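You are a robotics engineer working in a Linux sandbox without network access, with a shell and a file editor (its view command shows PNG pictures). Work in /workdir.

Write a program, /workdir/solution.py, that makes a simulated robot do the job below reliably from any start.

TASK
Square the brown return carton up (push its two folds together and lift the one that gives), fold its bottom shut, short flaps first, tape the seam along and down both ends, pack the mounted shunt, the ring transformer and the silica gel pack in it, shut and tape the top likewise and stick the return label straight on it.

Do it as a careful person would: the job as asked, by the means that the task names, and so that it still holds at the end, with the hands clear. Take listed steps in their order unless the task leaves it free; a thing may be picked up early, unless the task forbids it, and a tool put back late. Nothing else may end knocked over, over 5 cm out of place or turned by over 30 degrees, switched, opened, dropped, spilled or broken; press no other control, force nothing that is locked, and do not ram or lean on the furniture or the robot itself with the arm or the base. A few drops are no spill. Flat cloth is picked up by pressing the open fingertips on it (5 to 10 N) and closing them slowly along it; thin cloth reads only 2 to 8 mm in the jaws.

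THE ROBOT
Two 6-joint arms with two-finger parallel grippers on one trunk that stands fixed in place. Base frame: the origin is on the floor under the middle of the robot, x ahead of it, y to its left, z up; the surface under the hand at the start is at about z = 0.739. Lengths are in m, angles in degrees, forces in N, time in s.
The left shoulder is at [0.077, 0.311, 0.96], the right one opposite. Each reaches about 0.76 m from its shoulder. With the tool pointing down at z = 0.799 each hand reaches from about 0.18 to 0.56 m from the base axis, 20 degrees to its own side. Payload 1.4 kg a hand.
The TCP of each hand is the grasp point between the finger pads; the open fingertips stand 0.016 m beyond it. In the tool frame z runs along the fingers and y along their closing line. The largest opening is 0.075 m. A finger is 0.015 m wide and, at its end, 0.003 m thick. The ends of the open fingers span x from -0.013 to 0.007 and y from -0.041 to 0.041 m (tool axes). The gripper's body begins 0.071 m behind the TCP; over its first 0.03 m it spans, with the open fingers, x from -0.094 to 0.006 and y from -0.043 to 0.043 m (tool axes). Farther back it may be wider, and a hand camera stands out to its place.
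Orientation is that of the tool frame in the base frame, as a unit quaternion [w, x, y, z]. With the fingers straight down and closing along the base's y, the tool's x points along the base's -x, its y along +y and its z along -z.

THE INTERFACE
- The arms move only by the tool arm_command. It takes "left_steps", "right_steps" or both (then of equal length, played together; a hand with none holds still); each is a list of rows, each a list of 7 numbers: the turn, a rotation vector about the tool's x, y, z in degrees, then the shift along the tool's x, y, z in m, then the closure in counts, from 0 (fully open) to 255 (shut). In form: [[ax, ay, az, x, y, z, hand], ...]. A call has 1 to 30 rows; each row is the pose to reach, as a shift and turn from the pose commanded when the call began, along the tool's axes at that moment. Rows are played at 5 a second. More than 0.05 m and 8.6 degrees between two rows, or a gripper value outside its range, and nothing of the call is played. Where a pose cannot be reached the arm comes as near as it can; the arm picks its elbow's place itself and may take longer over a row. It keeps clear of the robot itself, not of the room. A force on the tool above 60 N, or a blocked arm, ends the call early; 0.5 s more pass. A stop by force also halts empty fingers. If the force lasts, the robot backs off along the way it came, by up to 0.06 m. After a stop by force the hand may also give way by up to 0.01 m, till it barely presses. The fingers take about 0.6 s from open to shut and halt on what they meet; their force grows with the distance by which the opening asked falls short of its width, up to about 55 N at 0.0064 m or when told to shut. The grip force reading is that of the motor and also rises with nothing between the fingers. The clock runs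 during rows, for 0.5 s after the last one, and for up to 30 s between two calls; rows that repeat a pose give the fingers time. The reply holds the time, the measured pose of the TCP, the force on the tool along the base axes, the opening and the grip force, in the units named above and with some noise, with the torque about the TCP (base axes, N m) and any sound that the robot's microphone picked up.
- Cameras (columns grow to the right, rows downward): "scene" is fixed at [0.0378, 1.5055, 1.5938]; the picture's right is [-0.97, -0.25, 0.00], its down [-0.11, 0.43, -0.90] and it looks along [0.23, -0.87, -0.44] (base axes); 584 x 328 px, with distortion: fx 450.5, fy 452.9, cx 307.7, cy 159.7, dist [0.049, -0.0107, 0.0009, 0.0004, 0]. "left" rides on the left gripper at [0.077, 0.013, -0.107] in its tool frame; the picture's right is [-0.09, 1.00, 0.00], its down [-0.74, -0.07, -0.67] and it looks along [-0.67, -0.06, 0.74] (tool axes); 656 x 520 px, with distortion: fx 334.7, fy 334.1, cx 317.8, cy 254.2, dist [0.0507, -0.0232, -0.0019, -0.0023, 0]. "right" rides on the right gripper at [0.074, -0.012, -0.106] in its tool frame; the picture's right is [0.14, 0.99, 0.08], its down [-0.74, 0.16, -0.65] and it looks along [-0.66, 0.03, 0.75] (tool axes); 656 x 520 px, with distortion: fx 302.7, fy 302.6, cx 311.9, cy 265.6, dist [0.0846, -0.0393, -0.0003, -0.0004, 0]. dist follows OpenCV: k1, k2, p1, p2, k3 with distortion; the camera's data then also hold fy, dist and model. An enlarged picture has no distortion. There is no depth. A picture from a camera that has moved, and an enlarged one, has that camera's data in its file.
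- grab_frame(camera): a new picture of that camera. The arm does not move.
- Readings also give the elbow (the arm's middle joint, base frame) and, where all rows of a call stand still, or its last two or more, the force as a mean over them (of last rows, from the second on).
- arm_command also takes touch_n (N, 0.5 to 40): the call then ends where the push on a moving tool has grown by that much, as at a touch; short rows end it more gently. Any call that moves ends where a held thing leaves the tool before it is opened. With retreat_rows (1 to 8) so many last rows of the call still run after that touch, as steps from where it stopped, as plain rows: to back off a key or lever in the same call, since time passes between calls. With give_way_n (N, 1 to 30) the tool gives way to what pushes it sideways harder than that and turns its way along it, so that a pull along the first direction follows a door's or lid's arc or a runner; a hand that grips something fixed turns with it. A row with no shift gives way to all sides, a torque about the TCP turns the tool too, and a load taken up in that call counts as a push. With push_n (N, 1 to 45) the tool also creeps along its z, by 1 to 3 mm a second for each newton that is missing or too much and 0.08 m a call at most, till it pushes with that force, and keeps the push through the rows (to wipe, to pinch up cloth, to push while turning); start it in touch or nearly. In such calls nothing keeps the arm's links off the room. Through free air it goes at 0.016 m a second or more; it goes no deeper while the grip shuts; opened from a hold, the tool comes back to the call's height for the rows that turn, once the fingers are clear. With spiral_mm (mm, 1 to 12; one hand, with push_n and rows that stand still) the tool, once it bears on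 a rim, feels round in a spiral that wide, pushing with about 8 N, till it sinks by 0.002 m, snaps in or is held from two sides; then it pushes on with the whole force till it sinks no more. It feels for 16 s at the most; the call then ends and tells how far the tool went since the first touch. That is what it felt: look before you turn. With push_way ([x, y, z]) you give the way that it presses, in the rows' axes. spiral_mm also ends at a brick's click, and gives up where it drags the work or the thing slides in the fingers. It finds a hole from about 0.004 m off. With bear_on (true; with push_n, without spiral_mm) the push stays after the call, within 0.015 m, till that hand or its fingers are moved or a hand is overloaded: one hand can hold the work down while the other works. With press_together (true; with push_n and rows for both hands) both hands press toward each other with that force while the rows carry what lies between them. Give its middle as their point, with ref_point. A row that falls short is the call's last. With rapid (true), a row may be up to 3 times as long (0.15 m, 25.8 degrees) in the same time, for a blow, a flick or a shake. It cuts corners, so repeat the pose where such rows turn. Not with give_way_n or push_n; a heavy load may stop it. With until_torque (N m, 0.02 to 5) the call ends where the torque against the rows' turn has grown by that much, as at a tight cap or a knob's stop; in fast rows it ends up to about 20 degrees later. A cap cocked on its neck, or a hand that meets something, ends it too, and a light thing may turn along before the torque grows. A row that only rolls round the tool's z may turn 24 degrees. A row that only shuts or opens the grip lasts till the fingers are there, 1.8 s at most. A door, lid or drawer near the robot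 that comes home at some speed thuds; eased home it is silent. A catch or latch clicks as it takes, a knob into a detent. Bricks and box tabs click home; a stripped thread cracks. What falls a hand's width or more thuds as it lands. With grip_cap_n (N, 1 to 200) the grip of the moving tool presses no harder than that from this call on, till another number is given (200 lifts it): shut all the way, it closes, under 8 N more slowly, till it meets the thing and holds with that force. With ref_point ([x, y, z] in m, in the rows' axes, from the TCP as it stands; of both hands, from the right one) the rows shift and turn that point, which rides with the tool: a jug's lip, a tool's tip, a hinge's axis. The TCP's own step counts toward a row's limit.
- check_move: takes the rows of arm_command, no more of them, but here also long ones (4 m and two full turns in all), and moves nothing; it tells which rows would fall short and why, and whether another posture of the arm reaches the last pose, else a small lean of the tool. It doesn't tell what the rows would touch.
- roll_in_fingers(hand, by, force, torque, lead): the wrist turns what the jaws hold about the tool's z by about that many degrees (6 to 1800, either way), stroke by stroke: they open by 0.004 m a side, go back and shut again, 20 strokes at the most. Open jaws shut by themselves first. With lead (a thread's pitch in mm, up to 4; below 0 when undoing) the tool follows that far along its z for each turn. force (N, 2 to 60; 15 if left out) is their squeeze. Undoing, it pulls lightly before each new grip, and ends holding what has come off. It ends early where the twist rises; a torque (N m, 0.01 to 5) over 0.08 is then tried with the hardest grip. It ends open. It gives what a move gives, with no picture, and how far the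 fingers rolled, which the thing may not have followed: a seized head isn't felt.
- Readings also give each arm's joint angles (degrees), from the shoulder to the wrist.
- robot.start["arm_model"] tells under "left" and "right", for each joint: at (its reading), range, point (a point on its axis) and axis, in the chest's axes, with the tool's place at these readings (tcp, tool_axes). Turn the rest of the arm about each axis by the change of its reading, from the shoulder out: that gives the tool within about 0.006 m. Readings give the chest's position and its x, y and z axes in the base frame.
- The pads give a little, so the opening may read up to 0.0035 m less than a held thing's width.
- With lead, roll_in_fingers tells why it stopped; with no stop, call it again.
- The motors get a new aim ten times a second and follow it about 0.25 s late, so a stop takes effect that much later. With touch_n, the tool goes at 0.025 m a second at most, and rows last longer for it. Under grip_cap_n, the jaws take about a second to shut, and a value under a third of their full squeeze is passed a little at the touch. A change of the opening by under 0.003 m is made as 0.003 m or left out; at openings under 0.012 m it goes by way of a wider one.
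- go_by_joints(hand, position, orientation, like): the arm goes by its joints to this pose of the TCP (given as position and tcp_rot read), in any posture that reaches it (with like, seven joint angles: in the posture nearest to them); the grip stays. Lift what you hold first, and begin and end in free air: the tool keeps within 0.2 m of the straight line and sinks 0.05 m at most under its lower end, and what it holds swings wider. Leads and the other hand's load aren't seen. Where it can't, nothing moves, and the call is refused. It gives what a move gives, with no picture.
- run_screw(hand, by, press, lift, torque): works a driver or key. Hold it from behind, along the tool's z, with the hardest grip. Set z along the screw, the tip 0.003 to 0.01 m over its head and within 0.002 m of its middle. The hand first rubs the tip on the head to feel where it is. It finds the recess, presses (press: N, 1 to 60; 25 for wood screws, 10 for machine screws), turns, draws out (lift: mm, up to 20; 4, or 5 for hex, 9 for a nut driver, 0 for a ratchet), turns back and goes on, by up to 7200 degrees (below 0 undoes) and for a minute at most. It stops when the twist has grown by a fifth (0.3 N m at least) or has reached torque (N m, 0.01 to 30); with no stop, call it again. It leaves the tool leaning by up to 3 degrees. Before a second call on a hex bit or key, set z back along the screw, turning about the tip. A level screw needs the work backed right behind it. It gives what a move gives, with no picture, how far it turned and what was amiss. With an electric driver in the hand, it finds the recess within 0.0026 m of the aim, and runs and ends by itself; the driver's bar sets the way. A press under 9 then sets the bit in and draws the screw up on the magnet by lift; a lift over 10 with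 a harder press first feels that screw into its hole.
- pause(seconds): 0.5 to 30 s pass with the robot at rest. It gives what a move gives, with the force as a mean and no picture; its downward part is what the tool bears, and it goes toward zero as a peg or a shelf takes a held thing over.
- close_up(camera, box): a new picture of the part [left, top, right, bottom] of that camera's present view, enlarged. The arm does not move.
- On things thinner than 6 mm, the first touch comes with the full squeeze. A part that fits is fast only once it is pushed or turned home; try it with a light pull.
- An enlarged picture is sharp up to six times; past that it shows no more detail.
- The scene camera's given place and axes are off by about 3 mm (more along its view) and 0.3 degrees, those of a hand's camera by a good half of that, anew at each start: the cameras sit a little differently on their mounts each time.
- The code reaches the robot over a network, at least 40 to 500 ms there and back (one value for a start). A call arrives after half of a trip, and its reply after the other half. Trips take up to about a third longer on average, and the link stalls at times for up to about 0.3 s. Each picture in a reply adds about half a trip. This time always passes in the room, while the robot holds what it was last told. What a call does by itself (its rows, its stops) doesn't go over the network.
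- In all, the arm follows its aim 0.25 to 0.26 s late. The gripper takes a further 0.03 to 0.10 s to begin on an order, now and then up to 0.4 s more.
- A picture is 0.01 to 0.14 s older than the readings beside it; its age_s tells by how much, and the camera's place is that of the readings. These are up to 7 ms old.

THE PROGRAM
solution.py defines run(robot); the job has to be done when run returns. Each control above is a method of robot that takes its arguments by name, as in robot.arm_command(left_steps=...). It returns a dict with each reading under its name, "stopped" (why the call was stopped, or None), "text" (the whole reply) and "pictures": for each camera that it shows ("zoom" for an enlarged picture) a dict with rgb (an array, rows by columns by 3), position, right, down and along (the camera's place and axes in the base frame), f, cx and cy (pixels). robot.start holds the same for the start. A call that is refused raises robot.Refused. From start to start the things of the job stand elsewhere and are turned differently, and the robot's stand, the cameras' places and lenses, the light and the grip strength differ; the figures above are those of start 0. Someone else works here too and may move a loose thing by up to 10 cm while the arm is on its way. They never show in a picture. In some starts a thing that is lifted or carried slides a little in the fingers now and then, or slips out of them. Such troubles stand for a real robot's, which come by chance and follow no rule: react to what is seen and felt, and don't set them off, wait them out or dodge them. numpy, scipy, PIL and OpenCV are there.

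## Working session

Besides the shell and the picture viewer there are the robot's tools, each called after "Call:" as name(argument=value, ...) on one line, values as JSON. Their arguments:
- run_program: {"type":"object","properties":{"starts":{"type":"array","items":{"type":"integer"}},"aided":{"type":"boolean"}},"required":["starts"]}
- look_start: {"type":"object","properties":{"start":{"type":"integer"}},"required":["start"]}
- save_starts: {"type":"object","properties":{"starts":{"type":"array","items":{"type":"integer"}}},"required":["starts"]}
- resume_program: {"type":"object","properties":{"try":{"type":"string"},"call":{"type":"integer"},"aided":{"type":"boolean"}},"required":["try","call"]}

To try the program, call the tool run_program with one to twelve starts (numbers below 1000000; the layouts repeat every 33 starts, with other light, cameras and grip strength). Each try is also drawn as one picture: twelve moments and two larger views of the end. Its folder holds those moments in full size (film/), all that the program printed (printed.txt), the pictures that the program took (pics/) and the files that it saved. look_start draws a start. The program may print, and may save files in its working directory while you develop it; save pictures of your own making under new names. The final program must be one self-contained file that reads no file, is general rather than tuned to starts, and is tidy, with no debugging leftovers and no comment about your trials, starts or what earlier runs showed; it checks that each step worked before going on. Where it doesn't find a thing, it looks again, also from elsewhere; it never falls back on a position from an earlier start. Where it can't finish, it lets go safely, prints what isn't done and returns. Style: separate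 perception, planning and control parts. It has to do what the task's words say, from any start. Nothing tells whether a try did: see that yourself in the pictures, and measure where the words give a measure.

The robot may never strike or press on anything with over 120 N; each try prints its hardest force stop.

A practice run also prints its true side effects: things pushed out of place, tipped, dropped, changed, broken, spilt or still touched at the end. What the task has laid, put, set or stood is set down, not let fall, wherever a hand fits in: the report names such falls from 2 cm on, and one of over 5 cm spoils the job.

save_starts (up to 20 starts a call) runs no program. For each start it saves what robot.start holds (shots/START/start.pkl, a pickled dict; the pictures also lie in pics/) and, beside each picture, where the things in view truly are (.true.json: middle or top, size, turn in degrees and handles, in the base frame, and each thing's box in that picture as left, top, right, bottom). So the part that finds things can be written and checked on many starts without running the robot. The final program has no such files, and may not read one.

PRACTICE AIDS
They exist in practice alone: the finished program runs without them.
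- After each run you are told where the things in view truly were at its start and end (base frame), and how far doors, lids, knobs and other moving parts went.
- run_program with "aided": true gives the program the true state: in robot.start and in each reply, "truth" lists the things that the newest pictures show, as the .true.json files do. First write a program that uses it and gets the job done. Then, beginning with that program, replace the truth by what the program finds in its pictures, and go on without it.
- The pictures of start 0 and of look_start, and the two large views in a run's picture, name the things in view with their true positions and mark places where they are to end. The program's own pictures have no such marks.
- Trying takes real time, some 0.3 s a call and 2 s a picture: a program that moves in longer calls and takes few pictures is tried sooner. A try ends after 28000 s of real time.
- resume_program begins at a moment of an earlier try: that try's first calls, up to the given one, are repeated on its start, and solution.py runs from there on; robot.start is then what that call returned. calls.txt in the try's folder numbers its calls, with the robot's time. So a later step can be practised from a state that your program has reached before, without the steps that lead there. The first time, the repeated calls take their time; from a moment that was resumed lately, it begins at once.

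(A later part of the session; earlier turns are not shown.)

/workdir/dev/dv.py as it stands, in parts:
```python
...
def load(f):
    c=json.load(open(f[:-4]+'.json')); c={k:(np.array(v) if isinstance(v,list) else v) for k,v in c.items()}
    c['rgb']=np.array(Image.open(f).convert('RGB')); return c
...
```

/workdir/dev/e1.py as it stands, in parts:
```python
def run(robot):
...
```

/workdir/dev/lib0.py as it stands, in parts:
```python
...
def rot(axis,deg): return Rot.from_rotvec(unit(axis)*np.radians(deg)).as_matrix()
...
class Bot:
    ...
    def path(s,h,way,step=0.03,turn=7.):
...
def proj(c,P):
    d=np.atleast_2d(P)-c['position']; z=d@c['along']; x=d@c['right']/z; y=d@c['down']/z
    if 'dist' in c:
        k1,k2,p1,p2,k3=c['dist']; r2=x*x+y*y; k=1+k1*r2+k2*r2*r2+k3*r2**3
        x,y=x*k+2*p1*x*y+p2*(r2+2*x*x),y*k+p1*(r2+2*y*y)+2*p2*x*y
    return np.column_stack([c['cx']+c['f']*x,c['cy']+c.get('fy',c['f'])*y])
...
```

```bash
cd /workdir; cat dev/lib0.py; cat dev/e1.py; ls runs dev
```

```text
import numpy as np, cv2, time
from scipy.spatial.transform import Rotation as Rot
np.set_printoptions(precision=4,suppress=True,linewidth=160)
def unit(v):
    v=np.asarray(v,float); return v/np.linalg.norm(v)
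def rot(axis,deg): return Rot.from_rotvec(unit(axis)*np.radians(deg)).as_matrix()
def rotvec(R): return np.degrees(Rot.from_matrix(R).as_rotvec())
def quat2R(q): return Rot.from_quat([q[1],q[2],q[3],q[0]]).as_matrix()
def R2quat(R):
    q=Rot.from_matrix(R).as_quat(); return [float(q[3]),float(q[0]),float(q[1]),float(q[2])]
def frame(z,x=None,y=None):
    z=unit(z)
    if x is not None:
        x=unit(np.asarray(x,float)-z*(z@np.asarray(x,float))); y=np.cross(z,x)
    else:
        y=unit(np.asarray(y,float)-z*(z@np.asarray(y,float))); x=np.cross(y,z)
    return np.column_stack([x,y,z])
X,Y,Z=np.eye(3)
LO=np.array([-148,-88,2,-88,2,-118.]);HI=np.array([173,118,175,88,178,118.])
def ik(hand,p,R):
    """joint angles (6) and margin in degrees (negative: out of reach)"""
    s=1 if hand=='left' else -1
    W=np.asarray(p)-0.1663*R[:,2]-0.044*R[:,0]-np.array([0.06,0.3*s,0.96])
    a=np.arctan2(W[1],W[0]); r=np.array([np.cos(a),np.sin(a),0]); n=np.array([-r[1],r[0],0])
    z=R[:,2]; yaw=np.arcsin(np.clip(z@n,-1,1)); pitch=np.arctan2(-z[2],z@r)
    u=np.cos(pitch)*r-np.sin(pitch)*Z
    P=W-0.074*u; pr,pz=P@r-0.02,P[2]
    l1,l2=0.264,np.hypot(0.245,0.06); d=np.hypot(pr,pz)
    c=(l1*l1+l2*l2-d*d)/(2*l1*l2); over=max(0,d-l1-l2)
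    inner=np.arccos(np.clip(c,-1,1))
    q2=np.arctan2(pr,pz)-np.arccos(np.clip((l1*l1+d*d-l2*l2)/(2*l1*d),-1,1))
    q4=180-np.degrees(inner)+np.degrees(np.arctan2(0.06,0.245))
    q2=np.degrees(q2); q5=np.degrees(pitch)-(q2+q4-90)
    x0=np.cross(n,u)  # tool x at zero roll
    roll=np.degrees(np.arctan2(np.cross(x0,R[:,0])@z,x0@R[:,0]))
    q=np.array([-s*np.degrees(a),q2,q4,q5,90+s*np.degrees(yaw),-s*roll])
    m=min((q-LO).min(),(HI-q).min(),q4-14-(over*1000))
    return q,m
def fk(hand,q):
    s=1 if hand=='left' else -1
    R1=rot(Z,-s*q[0]); b=np.array([0.06,0.3*s,0.96])
    sh=b+R1@[0.02,0,0]; R2=R1@rot(Y,q[1]); el=sh+R2@[0,0,0.264]
    R3=R2@rot(Y,q[2]-90); wr=el+R3@[0.245,0,0.06]; R4=R3@rot(Y,q[3]); W=wr+R4@[0.074,0,0]
    R6=R4@rot(Z,s*(q[4]-90))@rot(X,-s*q[5])
    R=R6@np.array([[0,0,1],[0,1,0],[-1,0,0.]])
    return W+0.1663*R[:,2]+0.044*R[:,0],R,(sh,el,wr,W)
class Bot:
    def __init__(s,robot):
        s.r=robot; s.last=robot.start; s.cmd={}; s.grip={}
        for h in ('left','right'):
            s.cmd[h]=s.pose(h); s.grip[h]=int(round(255*(1-min(1,s.last[h+'_grip_width']/0.075))))
        s.truth={}; s.log=[]; s.note(robot.start); s.scene=(robot.start.get("pictures") or {}).get("scene") or s.pic("scene")
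    def note(s,o):
        if 'left_position' in o: s.last=o
        for t in o.get('truth') or []: s.truth[t['name'].replace('brown return carton ','')]=t
        return o
    def pose(s,h): return np.array(s.last[h+'_position']),quat2R(s.last[h+'_tcp_rot'])
    def force(s,h): return np.array(s.last[h+'_force'])
    def rows(s,h,poses):
        p0,R0=s.cmd[h]
        return [[*map(float,rotvec(R0.T@R)),*map(float,R0.T@(p-p0)),int(g)] for p,R,g in poses]
    def path(s,h,way,step=0.03,turn=7.):
        p0,R0=s.cmd[h]; g=s.grip[h]; out=[]
        for w in way:
            p=np.asarray(w[0],float) if w[0] is not None else p0; R=w[1] if len(w)>1 and w[1] is not None else R0
            g=w[2] if len(w)>2 and w[2] is not None else g
            rv=rotvec(R0.T@R); n=max(1,int(np.ceil(max(np.linalg.norm(p-p0)/step,np.linalg.norm(rv)/turn)-1e-9)))
            for k in range(1,n+1): out.append((p0+(p-p0)*k/n,R0@Rot.from_rotvec(np.radians(rv)*k/n).as_matrix(),g))
            p0,R0=p,R
        return out
    def play(s,seq,**kw):
        n=max(len(v) for v in seq.values())
        for h,v in seq.items():
            m=[ik(h,p,R) for p,R,g in v]; k=int(np.argmin([x[1] for x in m]))
            if m[k][1]<0: print('UNREACHABLE',h,k,len(v),m[k],v[k][0])
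        seq={h:v+[v[-1]]*(n-len(v)) for h,v in seq.items()}
        for i in range(0,n,30):
            c0=dict(s.cmd); o=s.note(s.r.arm_command(**{h+'_steps':s.rows(h,v[i:i+30]) for h,v in seq.items()},**kw))
            for h,v in seq.items():
                p,R,g=v[i:i+30][-1]; s.grip[h]=g; s.cmd[h]=(p,R)
            s.log.append(({h:s.cmd[h] for h in s.cmd},{k:v for k,v in o.items() if k not in('pictures','truth')},kw))
            for k in o:
                if 'reach' in k or 'sound' in k or 'heard' in k: print('NOTE',k,o[k])
            if o['stopped']:
                import re
                print('STOPPED',o['stopped'][:70] if 'as was asked' in o['stopped'] else o['stopped'])
                k=int(re.search(r'row (\d+)',o['stopped']).group(1))
                for h,v in seq.items():
                    pts=[c0[h]]+[w[:2] for w in v[i:i+30]]; best=None; m=s.pose(h)[0]
                    for a,c in zip(pts[:k],pts[1:k+1]):
                        d=c[0]-a[0]; t=np.clip((m-a[0])@d/max(d@d,1e-12),0,1); q=a[0]+t*d
                        if best is None or np.linalg.norm(q-m)<=best[0]: best=(np.linalg.norm(q-m),q,c[1])
                    s.cmd[h]=best[1:]
                break
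        return o
    def move(s,h,*way,step=0.03,turn=7.,**kw): return s.play({h:s.path(h,way,step,turn)},**kw)
    def both(s,L,R,step=0.03,turn=7.,**kw): return s.play({'left':s.path('left',L,step,turn),'right':s.path('right',R,step,turn)},**kw)
    def setgrip(s,h,g,**kw): return s.play({h:[(*s.cmd[h],g)]},**kw)
    def joints(s,h,p,R):
        o=s.note(s.r.go_by_joints(hand=h,position=[float(v) for v in p],orientation=R2quat(R))); s.cmd[h]=(np.array(p,float),R); return o
    def pic(s,c):
        o=s.note(s.r.grab_frame(camera=c)); return o['pictures'][c]
    def dump(s):
        import pickle; pickle.dump(s.log,open('log.pkl','wb'))
    def zoom(s,c,box):
        o=s.note(s.r.close_up(camera=c,box=[int(v) for v in box])); return o['pictures']['zoom']
    def rep(s,h,tag=''):
        p,R=s.pose(h); pc,Rc=s.cmd[h]
        print(tag,h,'t',s.last['time'],'p',p,'err mm',np.round((p-pc)*1e3,1),'rot',np.round(rotvec(R@Rc.T),1),'F',s.force(h),'w',s.last[h+'_grip_width'])
def proj(c,P):
    d=np.atleast_2d(P)-c['position']; z=d@c['along']; x=d@c['right']/z; y=d@c['down']/z
    if 'dist' in c:
        k1,k2,p1,p2,k3=c['dist']; r2=x*x+y*y; k=1+k1*r2+k2*r2*r2+k3*r2**3
        x,y=x*k+2*p1*x*y+p2*(r2+2*x*x),y*k+p1*(r2+2*y*y)+2*p2*x*y
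    return np.column_stack([c['cx']+c['f']*x,c['cy']+c.get('fy',c['f'])*y])
def carton(b):
    T=b.truth['brown return carton']; return np.array(T['centre']),rot(Z,T['yaw'])
def state(b,tag='',zoom=True,at=None,r=0.3):
    c=b.scene
    p=np.array(b.truth['brown return carton']['centre'])+[0,-0.03,0.07] if at is None else np.array(at)
    u,v=proj(c,p)[0]; k=c['f']/((p-c['position'])@c['along'])*r
    u=np.clip(u,k,583-k); v=np.clip(v,k*.56,327-k*.56)
    old=b.truth; b.truth={}
    b.zoom('scene',[max(0,u-k),max(0,v-k*.56),min(583,u+k),min(327,v+k*.56)])
    new=b.truth; b.truth={**old,**new}
    T=new.get('brown return carton',{})
    print('STATE',tag,T.get('centre'),T.get('yaw'),T.get('tilt'),{''.join(w[0] for w in k.split()).replace('bbf','Bb').replace('fbf','Fb').replace('lbf','Lb').replace('rbf','Rb').replace('btf','Bt').replace('ftf','Ft').replace('ltf','Lt').replace('rtf','Rt'):v['now'] for k,v in sorted(new.items()) if 'now' in v})
def settle(b,h,p,R,n=2):
    b.move(h,(p,R)); b.play({h:[(*b.cmd[h],b.grip[h])]*2})
    for i in range(n):
        e=p-b.pose(h)[0]
        if np.linalg.norm(e)<0.0015: break
        b.move(h,(b.cmd[h][0]+e,R))
BAND=np.array([.32,1.1,.72,.85,.72,.72]); BIAS=np.array([0,.12,.12,0.05,0,0])
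class Bot2(Bot):
    def __init__(s,robot):
        super().__init__(robot); s.des=dict(s.cmd)
    def joints(s,h,p,R):
        o=super().joints(h,p,R); s.des[h]=s.cmd[h]; return o
    def comp(s,h,way,step,turn,hold):
        c=s.cmd[h]; s.cmd[h]=s.des[h]; path=s.path(h,way,step,turn); s.cmd[h]=c
        qa=ik(h,*s.des[h])[0] if s.contact.get(h) else ik(h,*s.pose(h))[0]
        off=np.clip(ik(h,*c)[0]-qa+BIAS,-BAND,BAND); out=[]
        for p,R,g in path:
            q,m=ik(h,p,R)
            if m<0: print('UNREACHABLE',h,q,m,p)
            e=q-qa; mv=np.abs(e)>0.15
            off=np.where(mv,BAND*np.sign(e),off*0.7); qa=np.where(mv,q,qa)
            pp,RR,_=fk(h,np.clip(qa+off-BIAS,LO+.3,HI-.3)); out.append((pp,RR,g))
        s.des[h]=path[-1][:2]
        return out+out[-1:]*hold
    contact={}
    def split(s,seq):
        n=max(len(v) for v in seq.values()); seq={h:v+[v[-1]]*(n-len(v)) for h,v in seq.items()}
        prev={h:(*s.cmd[h],0) for h in seq}; out={h:[] for h in seq}
        for k in range(n):
            m=max(int(np.ceil(max(np.linalg.norm(v[k][0]-prev[h][0])/0.048,np.linalg.norm(rotvec(prev[h][1].T@v[k][1]))/8.3,1e-6))) for h,v in seq.items())
            for h,v in seq.items():
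                p0,R0,_=prev[h]; p,R,g=v[k]; rv=np.radians(rotvec(R0.T@R))
                out[h]+=[(p0+(p-p0)*j/m,R0@Rot.from_rotvec(rv*j/m).as_matrix(),g) for j in range(1,m+1)]; prev[h]=v[k]
        return out
    def go(s,h,*way,step=0.025,turn=5.,hold=1,**kw):
        return s.go2({h:way},step,turn,hold,**kw)
    def go2(s,ways,step=0.025,turn=5.,hold=1,**kw):
        o=s.play(s.split({h:s.comp(h,w,step,turn,hold) for h,w in ways.items()}),**kw)
        if o['stopped']:
            for h in ways: s.des[h]=s.pose(h)
        return o
    def fine(s,h,*way,tol=0.002,n=3,**kw):
        o=s.go(h,*way,**kw)
        for i in range(n):
            if np.linalg.norm(s.pose(h)[0]-s.des[h][0])<tol: break
            o=s.go(h,s.des[h])
        return o
    def touch(s,h,d,dist,f=3.):
        p,R=s.des[h]; s.go(h,(p+d*0.006,R),step=0.003,hold=0)
        o=s.go(h,(p+d*dist,R),step=0.004,hold=0,touch_n=f); return bool(o['stopped'])
    def hand(s,h,g,**kw): return s.setgrip(h,g,**kw)
    def rep(s,h,tag=''):
        p,R=s.pose(h); pc,Rc=s.des[h]
        print(tag,h[0],'t',s.last['time'],'p',p,'e',np.round((p-pc)*1e3,1),'r',np.round(rotvec(R@Rc.T),1),'F',s.force(h),'w',s.last[h+'_grip_width'])
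def run(robot):
    b=Bot2(robot); o,C=carton(b); o[2]-=0.002; ex,ey=C[:,0],C[:,1]
    def tool(d,el): return rot(ex,20)@frame(d*np.cos(np.radians(el))-Z*np.sin(np.radians(el)),x=-ey)
    def tcp(tip,R,w=0.039):   # lower finger tip -> tcp
        s=-np.sign(R[2,1]); return tip-R@[-0.002,w*s,0.016]
    RL=tool(ex,50); RR=tool(-ex,55)
    o=o-ey*0.02; tl=o-ex*0.135; tr=o+ex*0.28
    b.joints('left',tcp(tl+Z*0.1,RL,0),RL); b.joints('right',tcp(tr+Z*0.1,RR),RR); b.hand('left',255)
    for h,t,R,w in (('left',tl,RL,0),('right',tr,RR,.039)):
        b.go(h,(tcp(t+Z*0.025,R,w),R)); b.rep(h)
        b.touch(h,-Z,0.045); b.rep(h,'touch')
        print('tip',b.pose(h)[0]-tcp(t,b.pose(h)[1],w))
        b.fine(h,(b.pose(h)[0]+Z*0.002,b.pose(h)[1]),tol=0.001); b.rep(h,'up')
    pl,RL=b.des['left']; pr,RR=b.des['right']; dz=(pr-tcp(tr,RR))[2]*Z
    b.go2({'left':[(pl+ex*0.03,RL)],'right':[(pr-ex*0.035,RR)]},step=0.004); b.rep('left');b.rep('right')
    b.contact={'left':1,'right':1}
    state(b,'in'); b.pic('right')
    def arc(th):
        a=np.radians(th); s=0.135-0.015*min(1,th/90)
        return tcp(o+ex*(0.11+s*np.cos(a))+Z*s*np.sin(a),RR)+dz
    th0=0
    for th in (15,35,60,90):
        b.go('right',*[(arc(t),RR) for t in np.linspace(th0,th,6)[1:]],step=0.01); th0=th; b.rep('left');b.rep('right'); state(b,th)
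    b.go('right',*[(arc(t)+ex*0.02+Z*0.01,RR) for t in np.linspace(90,40,8)],step=0.01); state(b,'released')
    b.dump()
dev:
an1.py
an2.py
dv.py
e1.py
kin0.py
lib0.py
m.png
mont.py
montage.py
show.sh
t.py

runs:
002_start1
004_start10
005_start4
006_start1
006_start7
007_start16
008_start17
009_start4
010_start9
011_start9
012_start9
013_start9
```

```bash
cd /workdir; ls runs/013_start9 runs/013_start9/*/ | head -70; cat runs/013_start9/printed.txt; cat dev/show.sh dev/mont.py dev/dv.py
```

```text
runs/013_start9:
calls.txt
film
film.png
log.pkl
pics
printed.txt
solution.py

runs/013_start9/film/:
00_0s.png
01_5s.png
02_5s.png
03_12s.png
04_17s.png
05_17s.png
06_22s.png
07_22s.png
08_28s.png
09_34s.png
10_34s.png
11_39s.png

runs/013_start9/pics/:
000_left.json
000_left.png
000_right.json
000_right.png
000_scene.json
000_scene.png
020_zoom.json
020_zoom.png
021_right.json
021_right.png
023_zoom.json
023_zoom.png
026_zoom.json
026_zoom.png
028_zoom.json
028_zoom.png
031_zoom.json
031_zoom.png
033_zoom.json
033_zoom.png
 l t 5.3 p [0.4365 0.2656 0.7789] e [-1.6  2.  -1.9] r [0.4 0.4 0.1] F [-0.3 -0.2  1.9] w 0.0
STOPPED stopped in row 8 (left hand): the force on the tool changed by as much
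touch l t 8.8 p [0.4385 0.2646 0.7551] e [0. 0. 0.] r [0. 0. 0.] F [0.6 1.4 2.7] w 0.0
tip [ 0.0004  0.001  -0.0007]
up l t 10.0 p [0.4385 0.2649 0.7562] e [ 0.   0.3 -0.9] r [0. 0. 0.] F [ 3.2  0.6 -3.1] w 0.0
 r t 11.5 p [ 0.4929 -0.1401  0.7981] e [-7.3 -5.9 -4.6] r [-1.1  1.7 -1.2] F [-0.6 -0.3  1.5] w 0.0749
STOPPED stopped in row 5 (right hand): the force on the tool changed by as muc
touch r t 14.8 p [ 0.495  -0.1388  0.7852] e [0. 0. 0.] r [0. 0. 0.] F [-1.2  0.1  2.3] w 0.0749
tip [-0.006  -0.0055  0.0077]
up r t 19.4 p [ 0.4962 -0.1409  0.7925] e [ 1.2 -2.1  5.3] r [-0.3 -0.4 -0.5] F [-1.4 -0.5  0.8] w 0.0749
 l t 22.4 p [0.4466 0.238  0.755 ] e [ 2.9  2.9 -2.1] r [ 0.  -0.4  0.6] F [-1.2  2.6  3.5] w 0.0
 r t 22.4 p [ 0.4875 -0.113   0.7869] e [-1.4 -8.7 -0.3] r [-1.6  0.8 -1.7] F [ 3.5 -0.6 -0.8] w 0.0749
STATE in [0.489, 0.125, 0.747] -80.0 0 {'Bb': 0.0, 'Bt': 0.0, 'bw': 178.0, 'Fb': 0.0, 'Ft': 0.0, 'Lb': 0.0, 'Lt': 0.0, 'lw': 2.0}
 l t 25.3 p [0.4466 0.238  0.755 ] e [ 2.9  2.9 -2.1] r [ 0.  -0.2  0.7] F [-0.9  2.1  3.5] w 0.0
 r t 25.3 p [ 0.4937 -0.1084  0.8155] e [  0.  -16.5  -6. ] r [-3.2  1.  -2.6] F [ 0.7 -2.5 -3.5] w 0.0749
STATE 15 [0.491, 0.126, 0.756] -79.0 4 {'Bb': 0.0, 'Bt': 0.0, 'bw': 178.0, 'Fb': 0.0, 'Lb': 0.0, 'Lt': 0.0, 'lw': 2.0, 'Rb': -0.0, 'Rt': -0.0, 'rw': 2.0}
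 l t 27.6 p [0.4466 0.2381 0.755 ] e [ 2.9  3.  -2.1] r [ 0.  -0.2  0.7] F [-0.5  3.1  4. ] w 0.0
 r t 27.6 p [ 0.4968 -0.0996  0.8517] e [  7.  -29.5  -9.6] r [-5.9  0.1 -4. ] F [ 0.9 -4.9 -2.9] w 0.0749
STATE 35 [0.492, 0.128, 0.767] -78.0 10 {'Bb': 0.0, 'Bt': 0.0, 'bw': 178.0, 'Fb': 0.0, 'Lb': 0.0, 'Lt': 0.0, 'lw': 2.0, 'Rb': -0.0, 'Rt': -0.0, 'rw': 2.0}
 l t 30.9 p [0.4469 0.239  0.7551] e [ 3.2  3.9 -2. ] r [ 0.  -0.1  1.3] F [-0.8  2.8  3.4] w 0.0
 r t 30.9 p [ 0.5044 -0.084   0.8802] e [ 22.1 -56.6 -15.3] r [-10.3  -1.8  -6.6] F [  0.2 -11.3  -0.5] w 0.0749
STATE 60 [0.495, 0.132, 0.777] -77.0 15 {'Bb': 0.0, 'Bt': 0.0, 'bw': 178.0, 'Fb': -0.0, 'Lb': 0.0, 'Lt': 0.0, 'lw': 2.0, 'Rb': -0.0, 'Rt': -0.0, 'rw': 2.0}
 l t 34.3 p [0.4601 0.2629 0.7557] e [16.4 27.8 -1.4] r [ 3.1 -2.4  4.7] F [-2.5  9.3  7.2] w 0.0
 r t 34.3 p [ 0.5163 -0.0444  0.9032] e [ 44.8 -78.5  -4. ] r [-12.9  -5.6  -9.4] F [ -4.3 -17.1   3. ] w 0.0749
STATE 90 [0.509, 0.161, 0.785] -77.0 20 {'Bb': 0.0, 'Bt': 0.0, 'bw': 178.0, 'Fb': -0.0, 'Lb': 0.0, 'Lt': 0.0, 'lw': 2.0, 'Rb': -0.0, 'Rt': -0.0, 'rw': 2.0}
STATE released [0.501, 0.15, 0.747] -82.0 0 {'Bb': 0.3, 'bw': 178.0, 'Fb': -0.0, 'Ft': -0.0, 'Lb': 0.2, 'Lt': 0.2, 'lw': 2.0, 'Rb': 0.1, 'Rt': 0.1, 'rw': 2.0}
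#!/bin/bash
# show.sh cols scale [pattern]: montage of the last run's pictures
cd /workdir; rm -f dev/m.png; d=$(ls -d runs/* | tail -1); python3 dev/mont.py dev/m.png ${1:-4} ${2:-0.7} $(ls $d/pics/*.png | grep -v 000_ | grep -E "${3:-.}")
import sys, numpy as np, cv2
from PIL import Image
# usage: mont.py out cols scale files...
out,cols,sc=sys.argv[1],int(sys.argv[2]),float(sys.argv[3])
fs=sys.argv[4:]
ims=[np.array(Image.open(f).convert('RGB')) for f in fs]
ims=[cv2.resize(i,None,fx=sc,fy=sc,interpolation=cv2.INTER_CUBIC if sc>1 else cv2.INTER_AREA) for i in ims]
h=max(i.shape[0] for i in ims);w=max(i.shape[1] for i in ims)
rows=(len(ims)+cols-1)//cols
M=np.zeros((rows*h,cols*w,3),np.uint8)
for k,i in enumerate(ims):
    r,c=divmod(k,cols); M[r*h:r*h+i.shape[0],c*w:c*w+i.shape[1]]=i
    cv2.putText(M,fs[k].split('/')[-1][:-4],(c*w+3,r*h+14),0,0.5,(255,255,0),1)
Image.fromarray(M).save(out)
import sys;sys.path.insert(0,'/workdir/dev')
from lib0 import *
import json
from PIL import Image
def load(f):
    c=json.load(open(f[:-4]+'.json')); c={k:(np.array(v) if isinstance(v,list) else v) for k,v in c.items()}
    c['rgb']=np.array(Image.open(f).convert('RGB')); return c
def ortho(c,o,ex,ey,xr,yr,res,grid=0.01):
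    xs=np.arange(xr[0],xr[1],res); ys=np.arange(yr[1],yr[0],-res)
    P=np.asarray(o)+xs[None,:,None]*ex+ys[:,None,None]*ey
    uv=proj(c,P.reshape(-1,3)).reshape(len(ys),len(xs),2).astype(np.float32)
    im=cv2.remap(c['rgb'],uv[...,0],uv[...,1],cv2.INTER_CUBIC)
    if grid:
        for x in np.arange(np.ceil(xr[0]/grid),xr[1]/grid):
            for y in np.arange(np.ceil(yr[0]/grid),yr[1]/grid):
                u,v=int((x*grid-xr[0])/res),int((yr[1]-y*grid)/res)
                big=x%5==0 and y%5==0
                cv2.circle(im,(u,v),3 if big else 1,(0,255,255) if big else (0,255,0),-1)
                if big: cv2.putText(im,f'{x*grid:.2f},{y*grid:.2f}',(u+4,v-4),0,0.4,(0,255,255),1)
    return im
def save(im,f='/workdir/dev/m.png'): Image.fromarray(im).save(f)
```

View /workdir/start0/pics/000_scene.png

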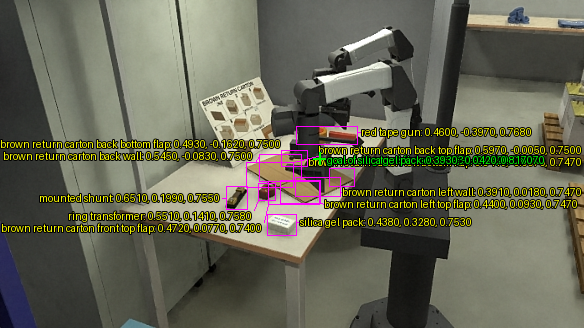

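```bash
cd /workdir; python3 - <<'E'
import json,glob,sys
sys.path.insert(0,'dev')
from lib0 import *
import collections
acc=collections.defaultdict(list)
for n in range(33):
    T={}
    for f in glob.glob(f'shots/{n}/pics/*.true.json'):
        d=json.load(open(f))
        if isinstance(d,dict): d=d.get('things',d)
        for t in d: T[t['name'].replace('brown return carton ','')]=t
    if n==9:
        for k,v in T.items(): print(k,{a:b for a,b in v.items() if a not in('name','box')})
    if 'brown return carton' not in T: continue
    c=T['brown return carton']; o=np.array(c['centre']); C=rot(Z,c['yaw'])
    for k,v in T.items():
        for key in ('pivot','centre'):
            if key in v and ('wall' in k or 'flap' in k): acc[k,key].append((np.array(v[key])-o)@C)
for k in sorted(acc): print(k,len(acc[k]),np.round(np.mean(acc[k],0)*1e3,1),np.round(np.std(acc[k],0)*1e3,1))
E
```

```text
brown return carton {'centre': [0.489, 0.125, 0.747], 'size': [0.22, 0.111, 0.004], 'yaw': -80.0, 'tilt': 0, 'foot_top_z': [0.746, 0.749]}
mounted shunt {'centre': [0.491, 0.417, 0.76], 'size': [0.116, 0.033, 0.029], 'yaw': -88.0, 'tilt': 0, 'foot_top_z': [0.746, 0.775]}
inside {'top': [0.441, 0.117, 0.824], 'size': [0.208, 0.138], 'yaw': -80.0}
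ring transformer {'centre': [0.707, 0.185, 0.764], 'size': [0.056, 0.072, 0.037], 'yaw': -98.0, 'tilt': 0, 'foot_top_z': [0.746, 0.783]}
silica gel pack {'centre': [0.705, 0.329, 0.761], 'size': [0.09, 0.055, 0.03], 'yaw': 49.0, 'tilt': 0, 'foot_top_z': [0.746, 0.776]}
return label {'centre': [0.583, -0.429, 0.821], 'size': [0.076, 0.114, 0.0], 'yaw': -127.0, 'tilt': 0, 'foot_top_z': [0.82, 0.822]}
back bottom flap {'centre': [0.423, -0.038, 0.757], 'handles': [[0.4, -0.079, 0.757]], 'moves': 'turns', 'axis': [0.17, -0.99, 0.0], 'pivot': [0.46, -0.032, 0.757], 'now': 0.0, 'shut_open': [90.0, 0.0]}
left bottom flap {'centre': [0.395, 0.145, 0.754], 'handles': [[0.37, 0.116, 0.755]], 'moves': 'turns', 'axis': [0.17, -0.98, 0.03], 'pivot': [0.432, 0.151, 0.754], 'now': 0.0, 'shut_open': [90.0, 0.0]}
front bottom flap {'centre': [0.397, 0.109, 0.747], 'handles': [[0.362, 0.139, 0.747]], 'moves': 'turns', 'axis': [-0.17, 0.99, 0.0], 'pivot': [0.435, 0.116, 0.747], 'now': 0.0, 'shut_open': [90.0, 0.0]}
back wall {'centre': [0.515, -0.022, 0.757], 'moves': 'turns', 'axis': [-0.99, -0.17, 0.0], 'pivot': [0.534, -0.131, 0.755], 'now': 178.0, 'shut_open': [90.0, 0.0]}
left wall {'centre': [0.483, 0.16, 0.754], 'moves': 'turns', 'axis': [-0.99, -0.17, 0.0], 'pivot': [0.496, 0.086, 0.755], 'now': 2.0, 'shut_open': [90.0, 0.0]}
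left top flap {'centre': [0.572, 0.175, 0.754], 'handles': [[0.601, 0.181, 0.754]], 'moves': 'turns', 'axis': [-0.17, 0.98, -0.03], 'pivot': [0.534, 0.169, 0.754], 'now': 0.0, 'shut_open': [90.0, 0.0]}
back top flap {'centre': [0.608, -0.006, 0.757], 'handles': [[0.637, -0.001, 0.757]], 'moves': 'turns', 'axis': [-0.17, 0.99, 0.0], 'pivot': [0.57, -0.013, 0.757], 'now': 0.0, 'shut_open': [90.0, 0.0]}
front top flap {'centre': [0.582, 0.142, 0.747], 'handles': [[0.611, 0.147, 0.747]], 'moves': 'turns', 'axis': [0.17, -0.99, 0.0], 'pivot': [0.544, 0.135, 0.747], 'now': 0.0, 'shut_open': [90.0, 0.0]}
red tape gun {'centre': [0.594, -0.266, 0.775], 'size': [0.307, 0.125, 0.058], 'yaw': -14.0, 'tilt': 0, 'foot_top_z': [0.746, 0.804], 'handles': [[0.499, -0.259, 0.775]]}
('back bottom flap', 'centre') 30 [149.9 -94.1   9.1] [0.6 0.7 0.3]
('back bottom flap', 'pivot') 30 [149.9 -56.    9.1] [0.5 0.9 0.3]
('back top flap', 'centre') 30 [150.   93.6   9.1] [0.7 0.9 0.3]
('back top flap', 'pivot') 30 [149.9  55.4   9.1] [0.5 0.8 0.3]
('back wall', 'centre') 30 [149.8  -0.2   9.1] [0.4 0.8 0.3]
('back wall', 'pivot') 30 [260.   -0.5   7.3] [0.3 1.3 0.4]
('front bottom flap', 'centre') 30 [ -0.1 -93.9   0. ] [0.6 0.3 0. ]
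('front bottom flap', 'pivot') 30 [ -0.1 -55.7   0. ] [0.4 0.4 0. ]
('front top flap', 'centre') 30 [ 0.  93.8  0. ] [0.7 0.4 0. ]
('front top flap', 'pivot') 30 [ 0.1 55.6  0. ] [0.5 0.4 0. ]
('left bottom flap', 'centre') 30 [-35.1 -90.    6.5] [0.6 0.4 0.5]
('left bottom flap', 'pivot') 30 [-35.1 -51.9   6.5] [0.4 0.3 0.5]
('left top flap', 'centre') 29 [-35.   89.9   6.6] [0.6 0.4 0.5]
('left top flap', 'pivot') 29 [-34.9  51.7   6.6] [0.5 0.5 0.5]
('left wall', 'centre') 30 [-35.   -0.    6.5] [0.3 0.4 0.5]
('left wall', 'pivot') 30 [39.9 -0.1  7.5] [0.4 0.4 0.5]
('right bottom flap', 'centre') 13 [185.  -90.2   2.5] [0.6 1.1 0.5]
('right bottom flap', 'pivot') 13 [185.  -52.    2.5] [0.3 1.1 0.5]
('right top flap', 'centre') 2 [184.8  89.9   2. ] [0.8 1.  0. ]
('right top flap', 'pivot') 2 [184.3  51.6   2. ] [0.3 0.9 0. ]
('right wall', 'centre') 1 [185.4  -0.9   2. ] [0. 0. 0.]
('right wall', 'pivot') 1 [110.2  -0.7   2. ] [0. 0. 0.]
```

```bash
cd /workdir; python3 - <<'E'
import sys; sys.path.insert(0,'dev')
from dv import *
import glob
best=[]
for n in range(33):
    T={}
    for f in glob.glob(f'shots/{n}/pics/*.true.json'):
        d=json.load(open(f))
        if isinstance(d,dict): d=d.get('things',d)
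        for t in d: T[t['name'].replace('brown return carton ','')]=t
    if 'brown return carton' not in T: continue
    c=T['brown return carton']; o=np.array(c['centre']); C=rot(Z,c['yaw'])
    for h in ('left','right'):
        cam=load(f'shots/{n}/pics/000_{h}.png')
        for sy in (-1,1):
            P=o+C@[0.04,sy*0.09,0.011]; uv=proj(cam,P)[0]
            if (P-cam['position'])@cam['along']>0 and 30<uv[0]<620 and 20<uv[1]<330: best.append((np.linalg.norm(P-cam['position']),n,h,sy,uv))
best.sort(key=lambda b:b[0])
for b in best[:12]: print(b)
import subprocess
subprocess.run(['python3','dev/mont.py','dev/m.png','2','1']+[f'shots/{b[1]}/pics/000_{b[2]}.png' for b in best[:4]])
E
```

```text
(np.float64(0.32712331729904076), 29, 'right', -1, array([346.0318, 149.8796]))
(np.float64(0.32924868611165353), 7, 'right', -1, array([341.7602, 191.4558]))
(np.float64(0.3292633673821026), 25, 'right', -1, array([445.5722,  31.589 ]))
(np.float64(0.3378992793805862), 14, 'right', -1, array([321.7658, 217.1022]))
(np.float64(0.3507056968359151), 15, 'right', -1, array([496.1468,  70.3824]))
(np.float64(0.35109737120262074), 16, 'right', -1, array([379.4171, 220.7956]))
(np.float64(0.35377598394326043), 0, 'right', -1, array([342.2862, 205.3606]))
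(np.float64(0.3543265506745621), 26, 'left', -1, array([247.6026, 223.0915]))
(np.float64(0.355767112767169), 32, 'right', -1, array([399.5931, 208.0323]))
(np.float64(0.35687587707896284), 2, 'right', -1, array([385.6263, 196.3683]))
(np.float64(0.36243271218394724), 8, 'right', -1, array([502.8522, 171.0045]))
(np.float64(0.36320856524703576), 4, 'left', -1, array([164.2664, 152.9649]))
```

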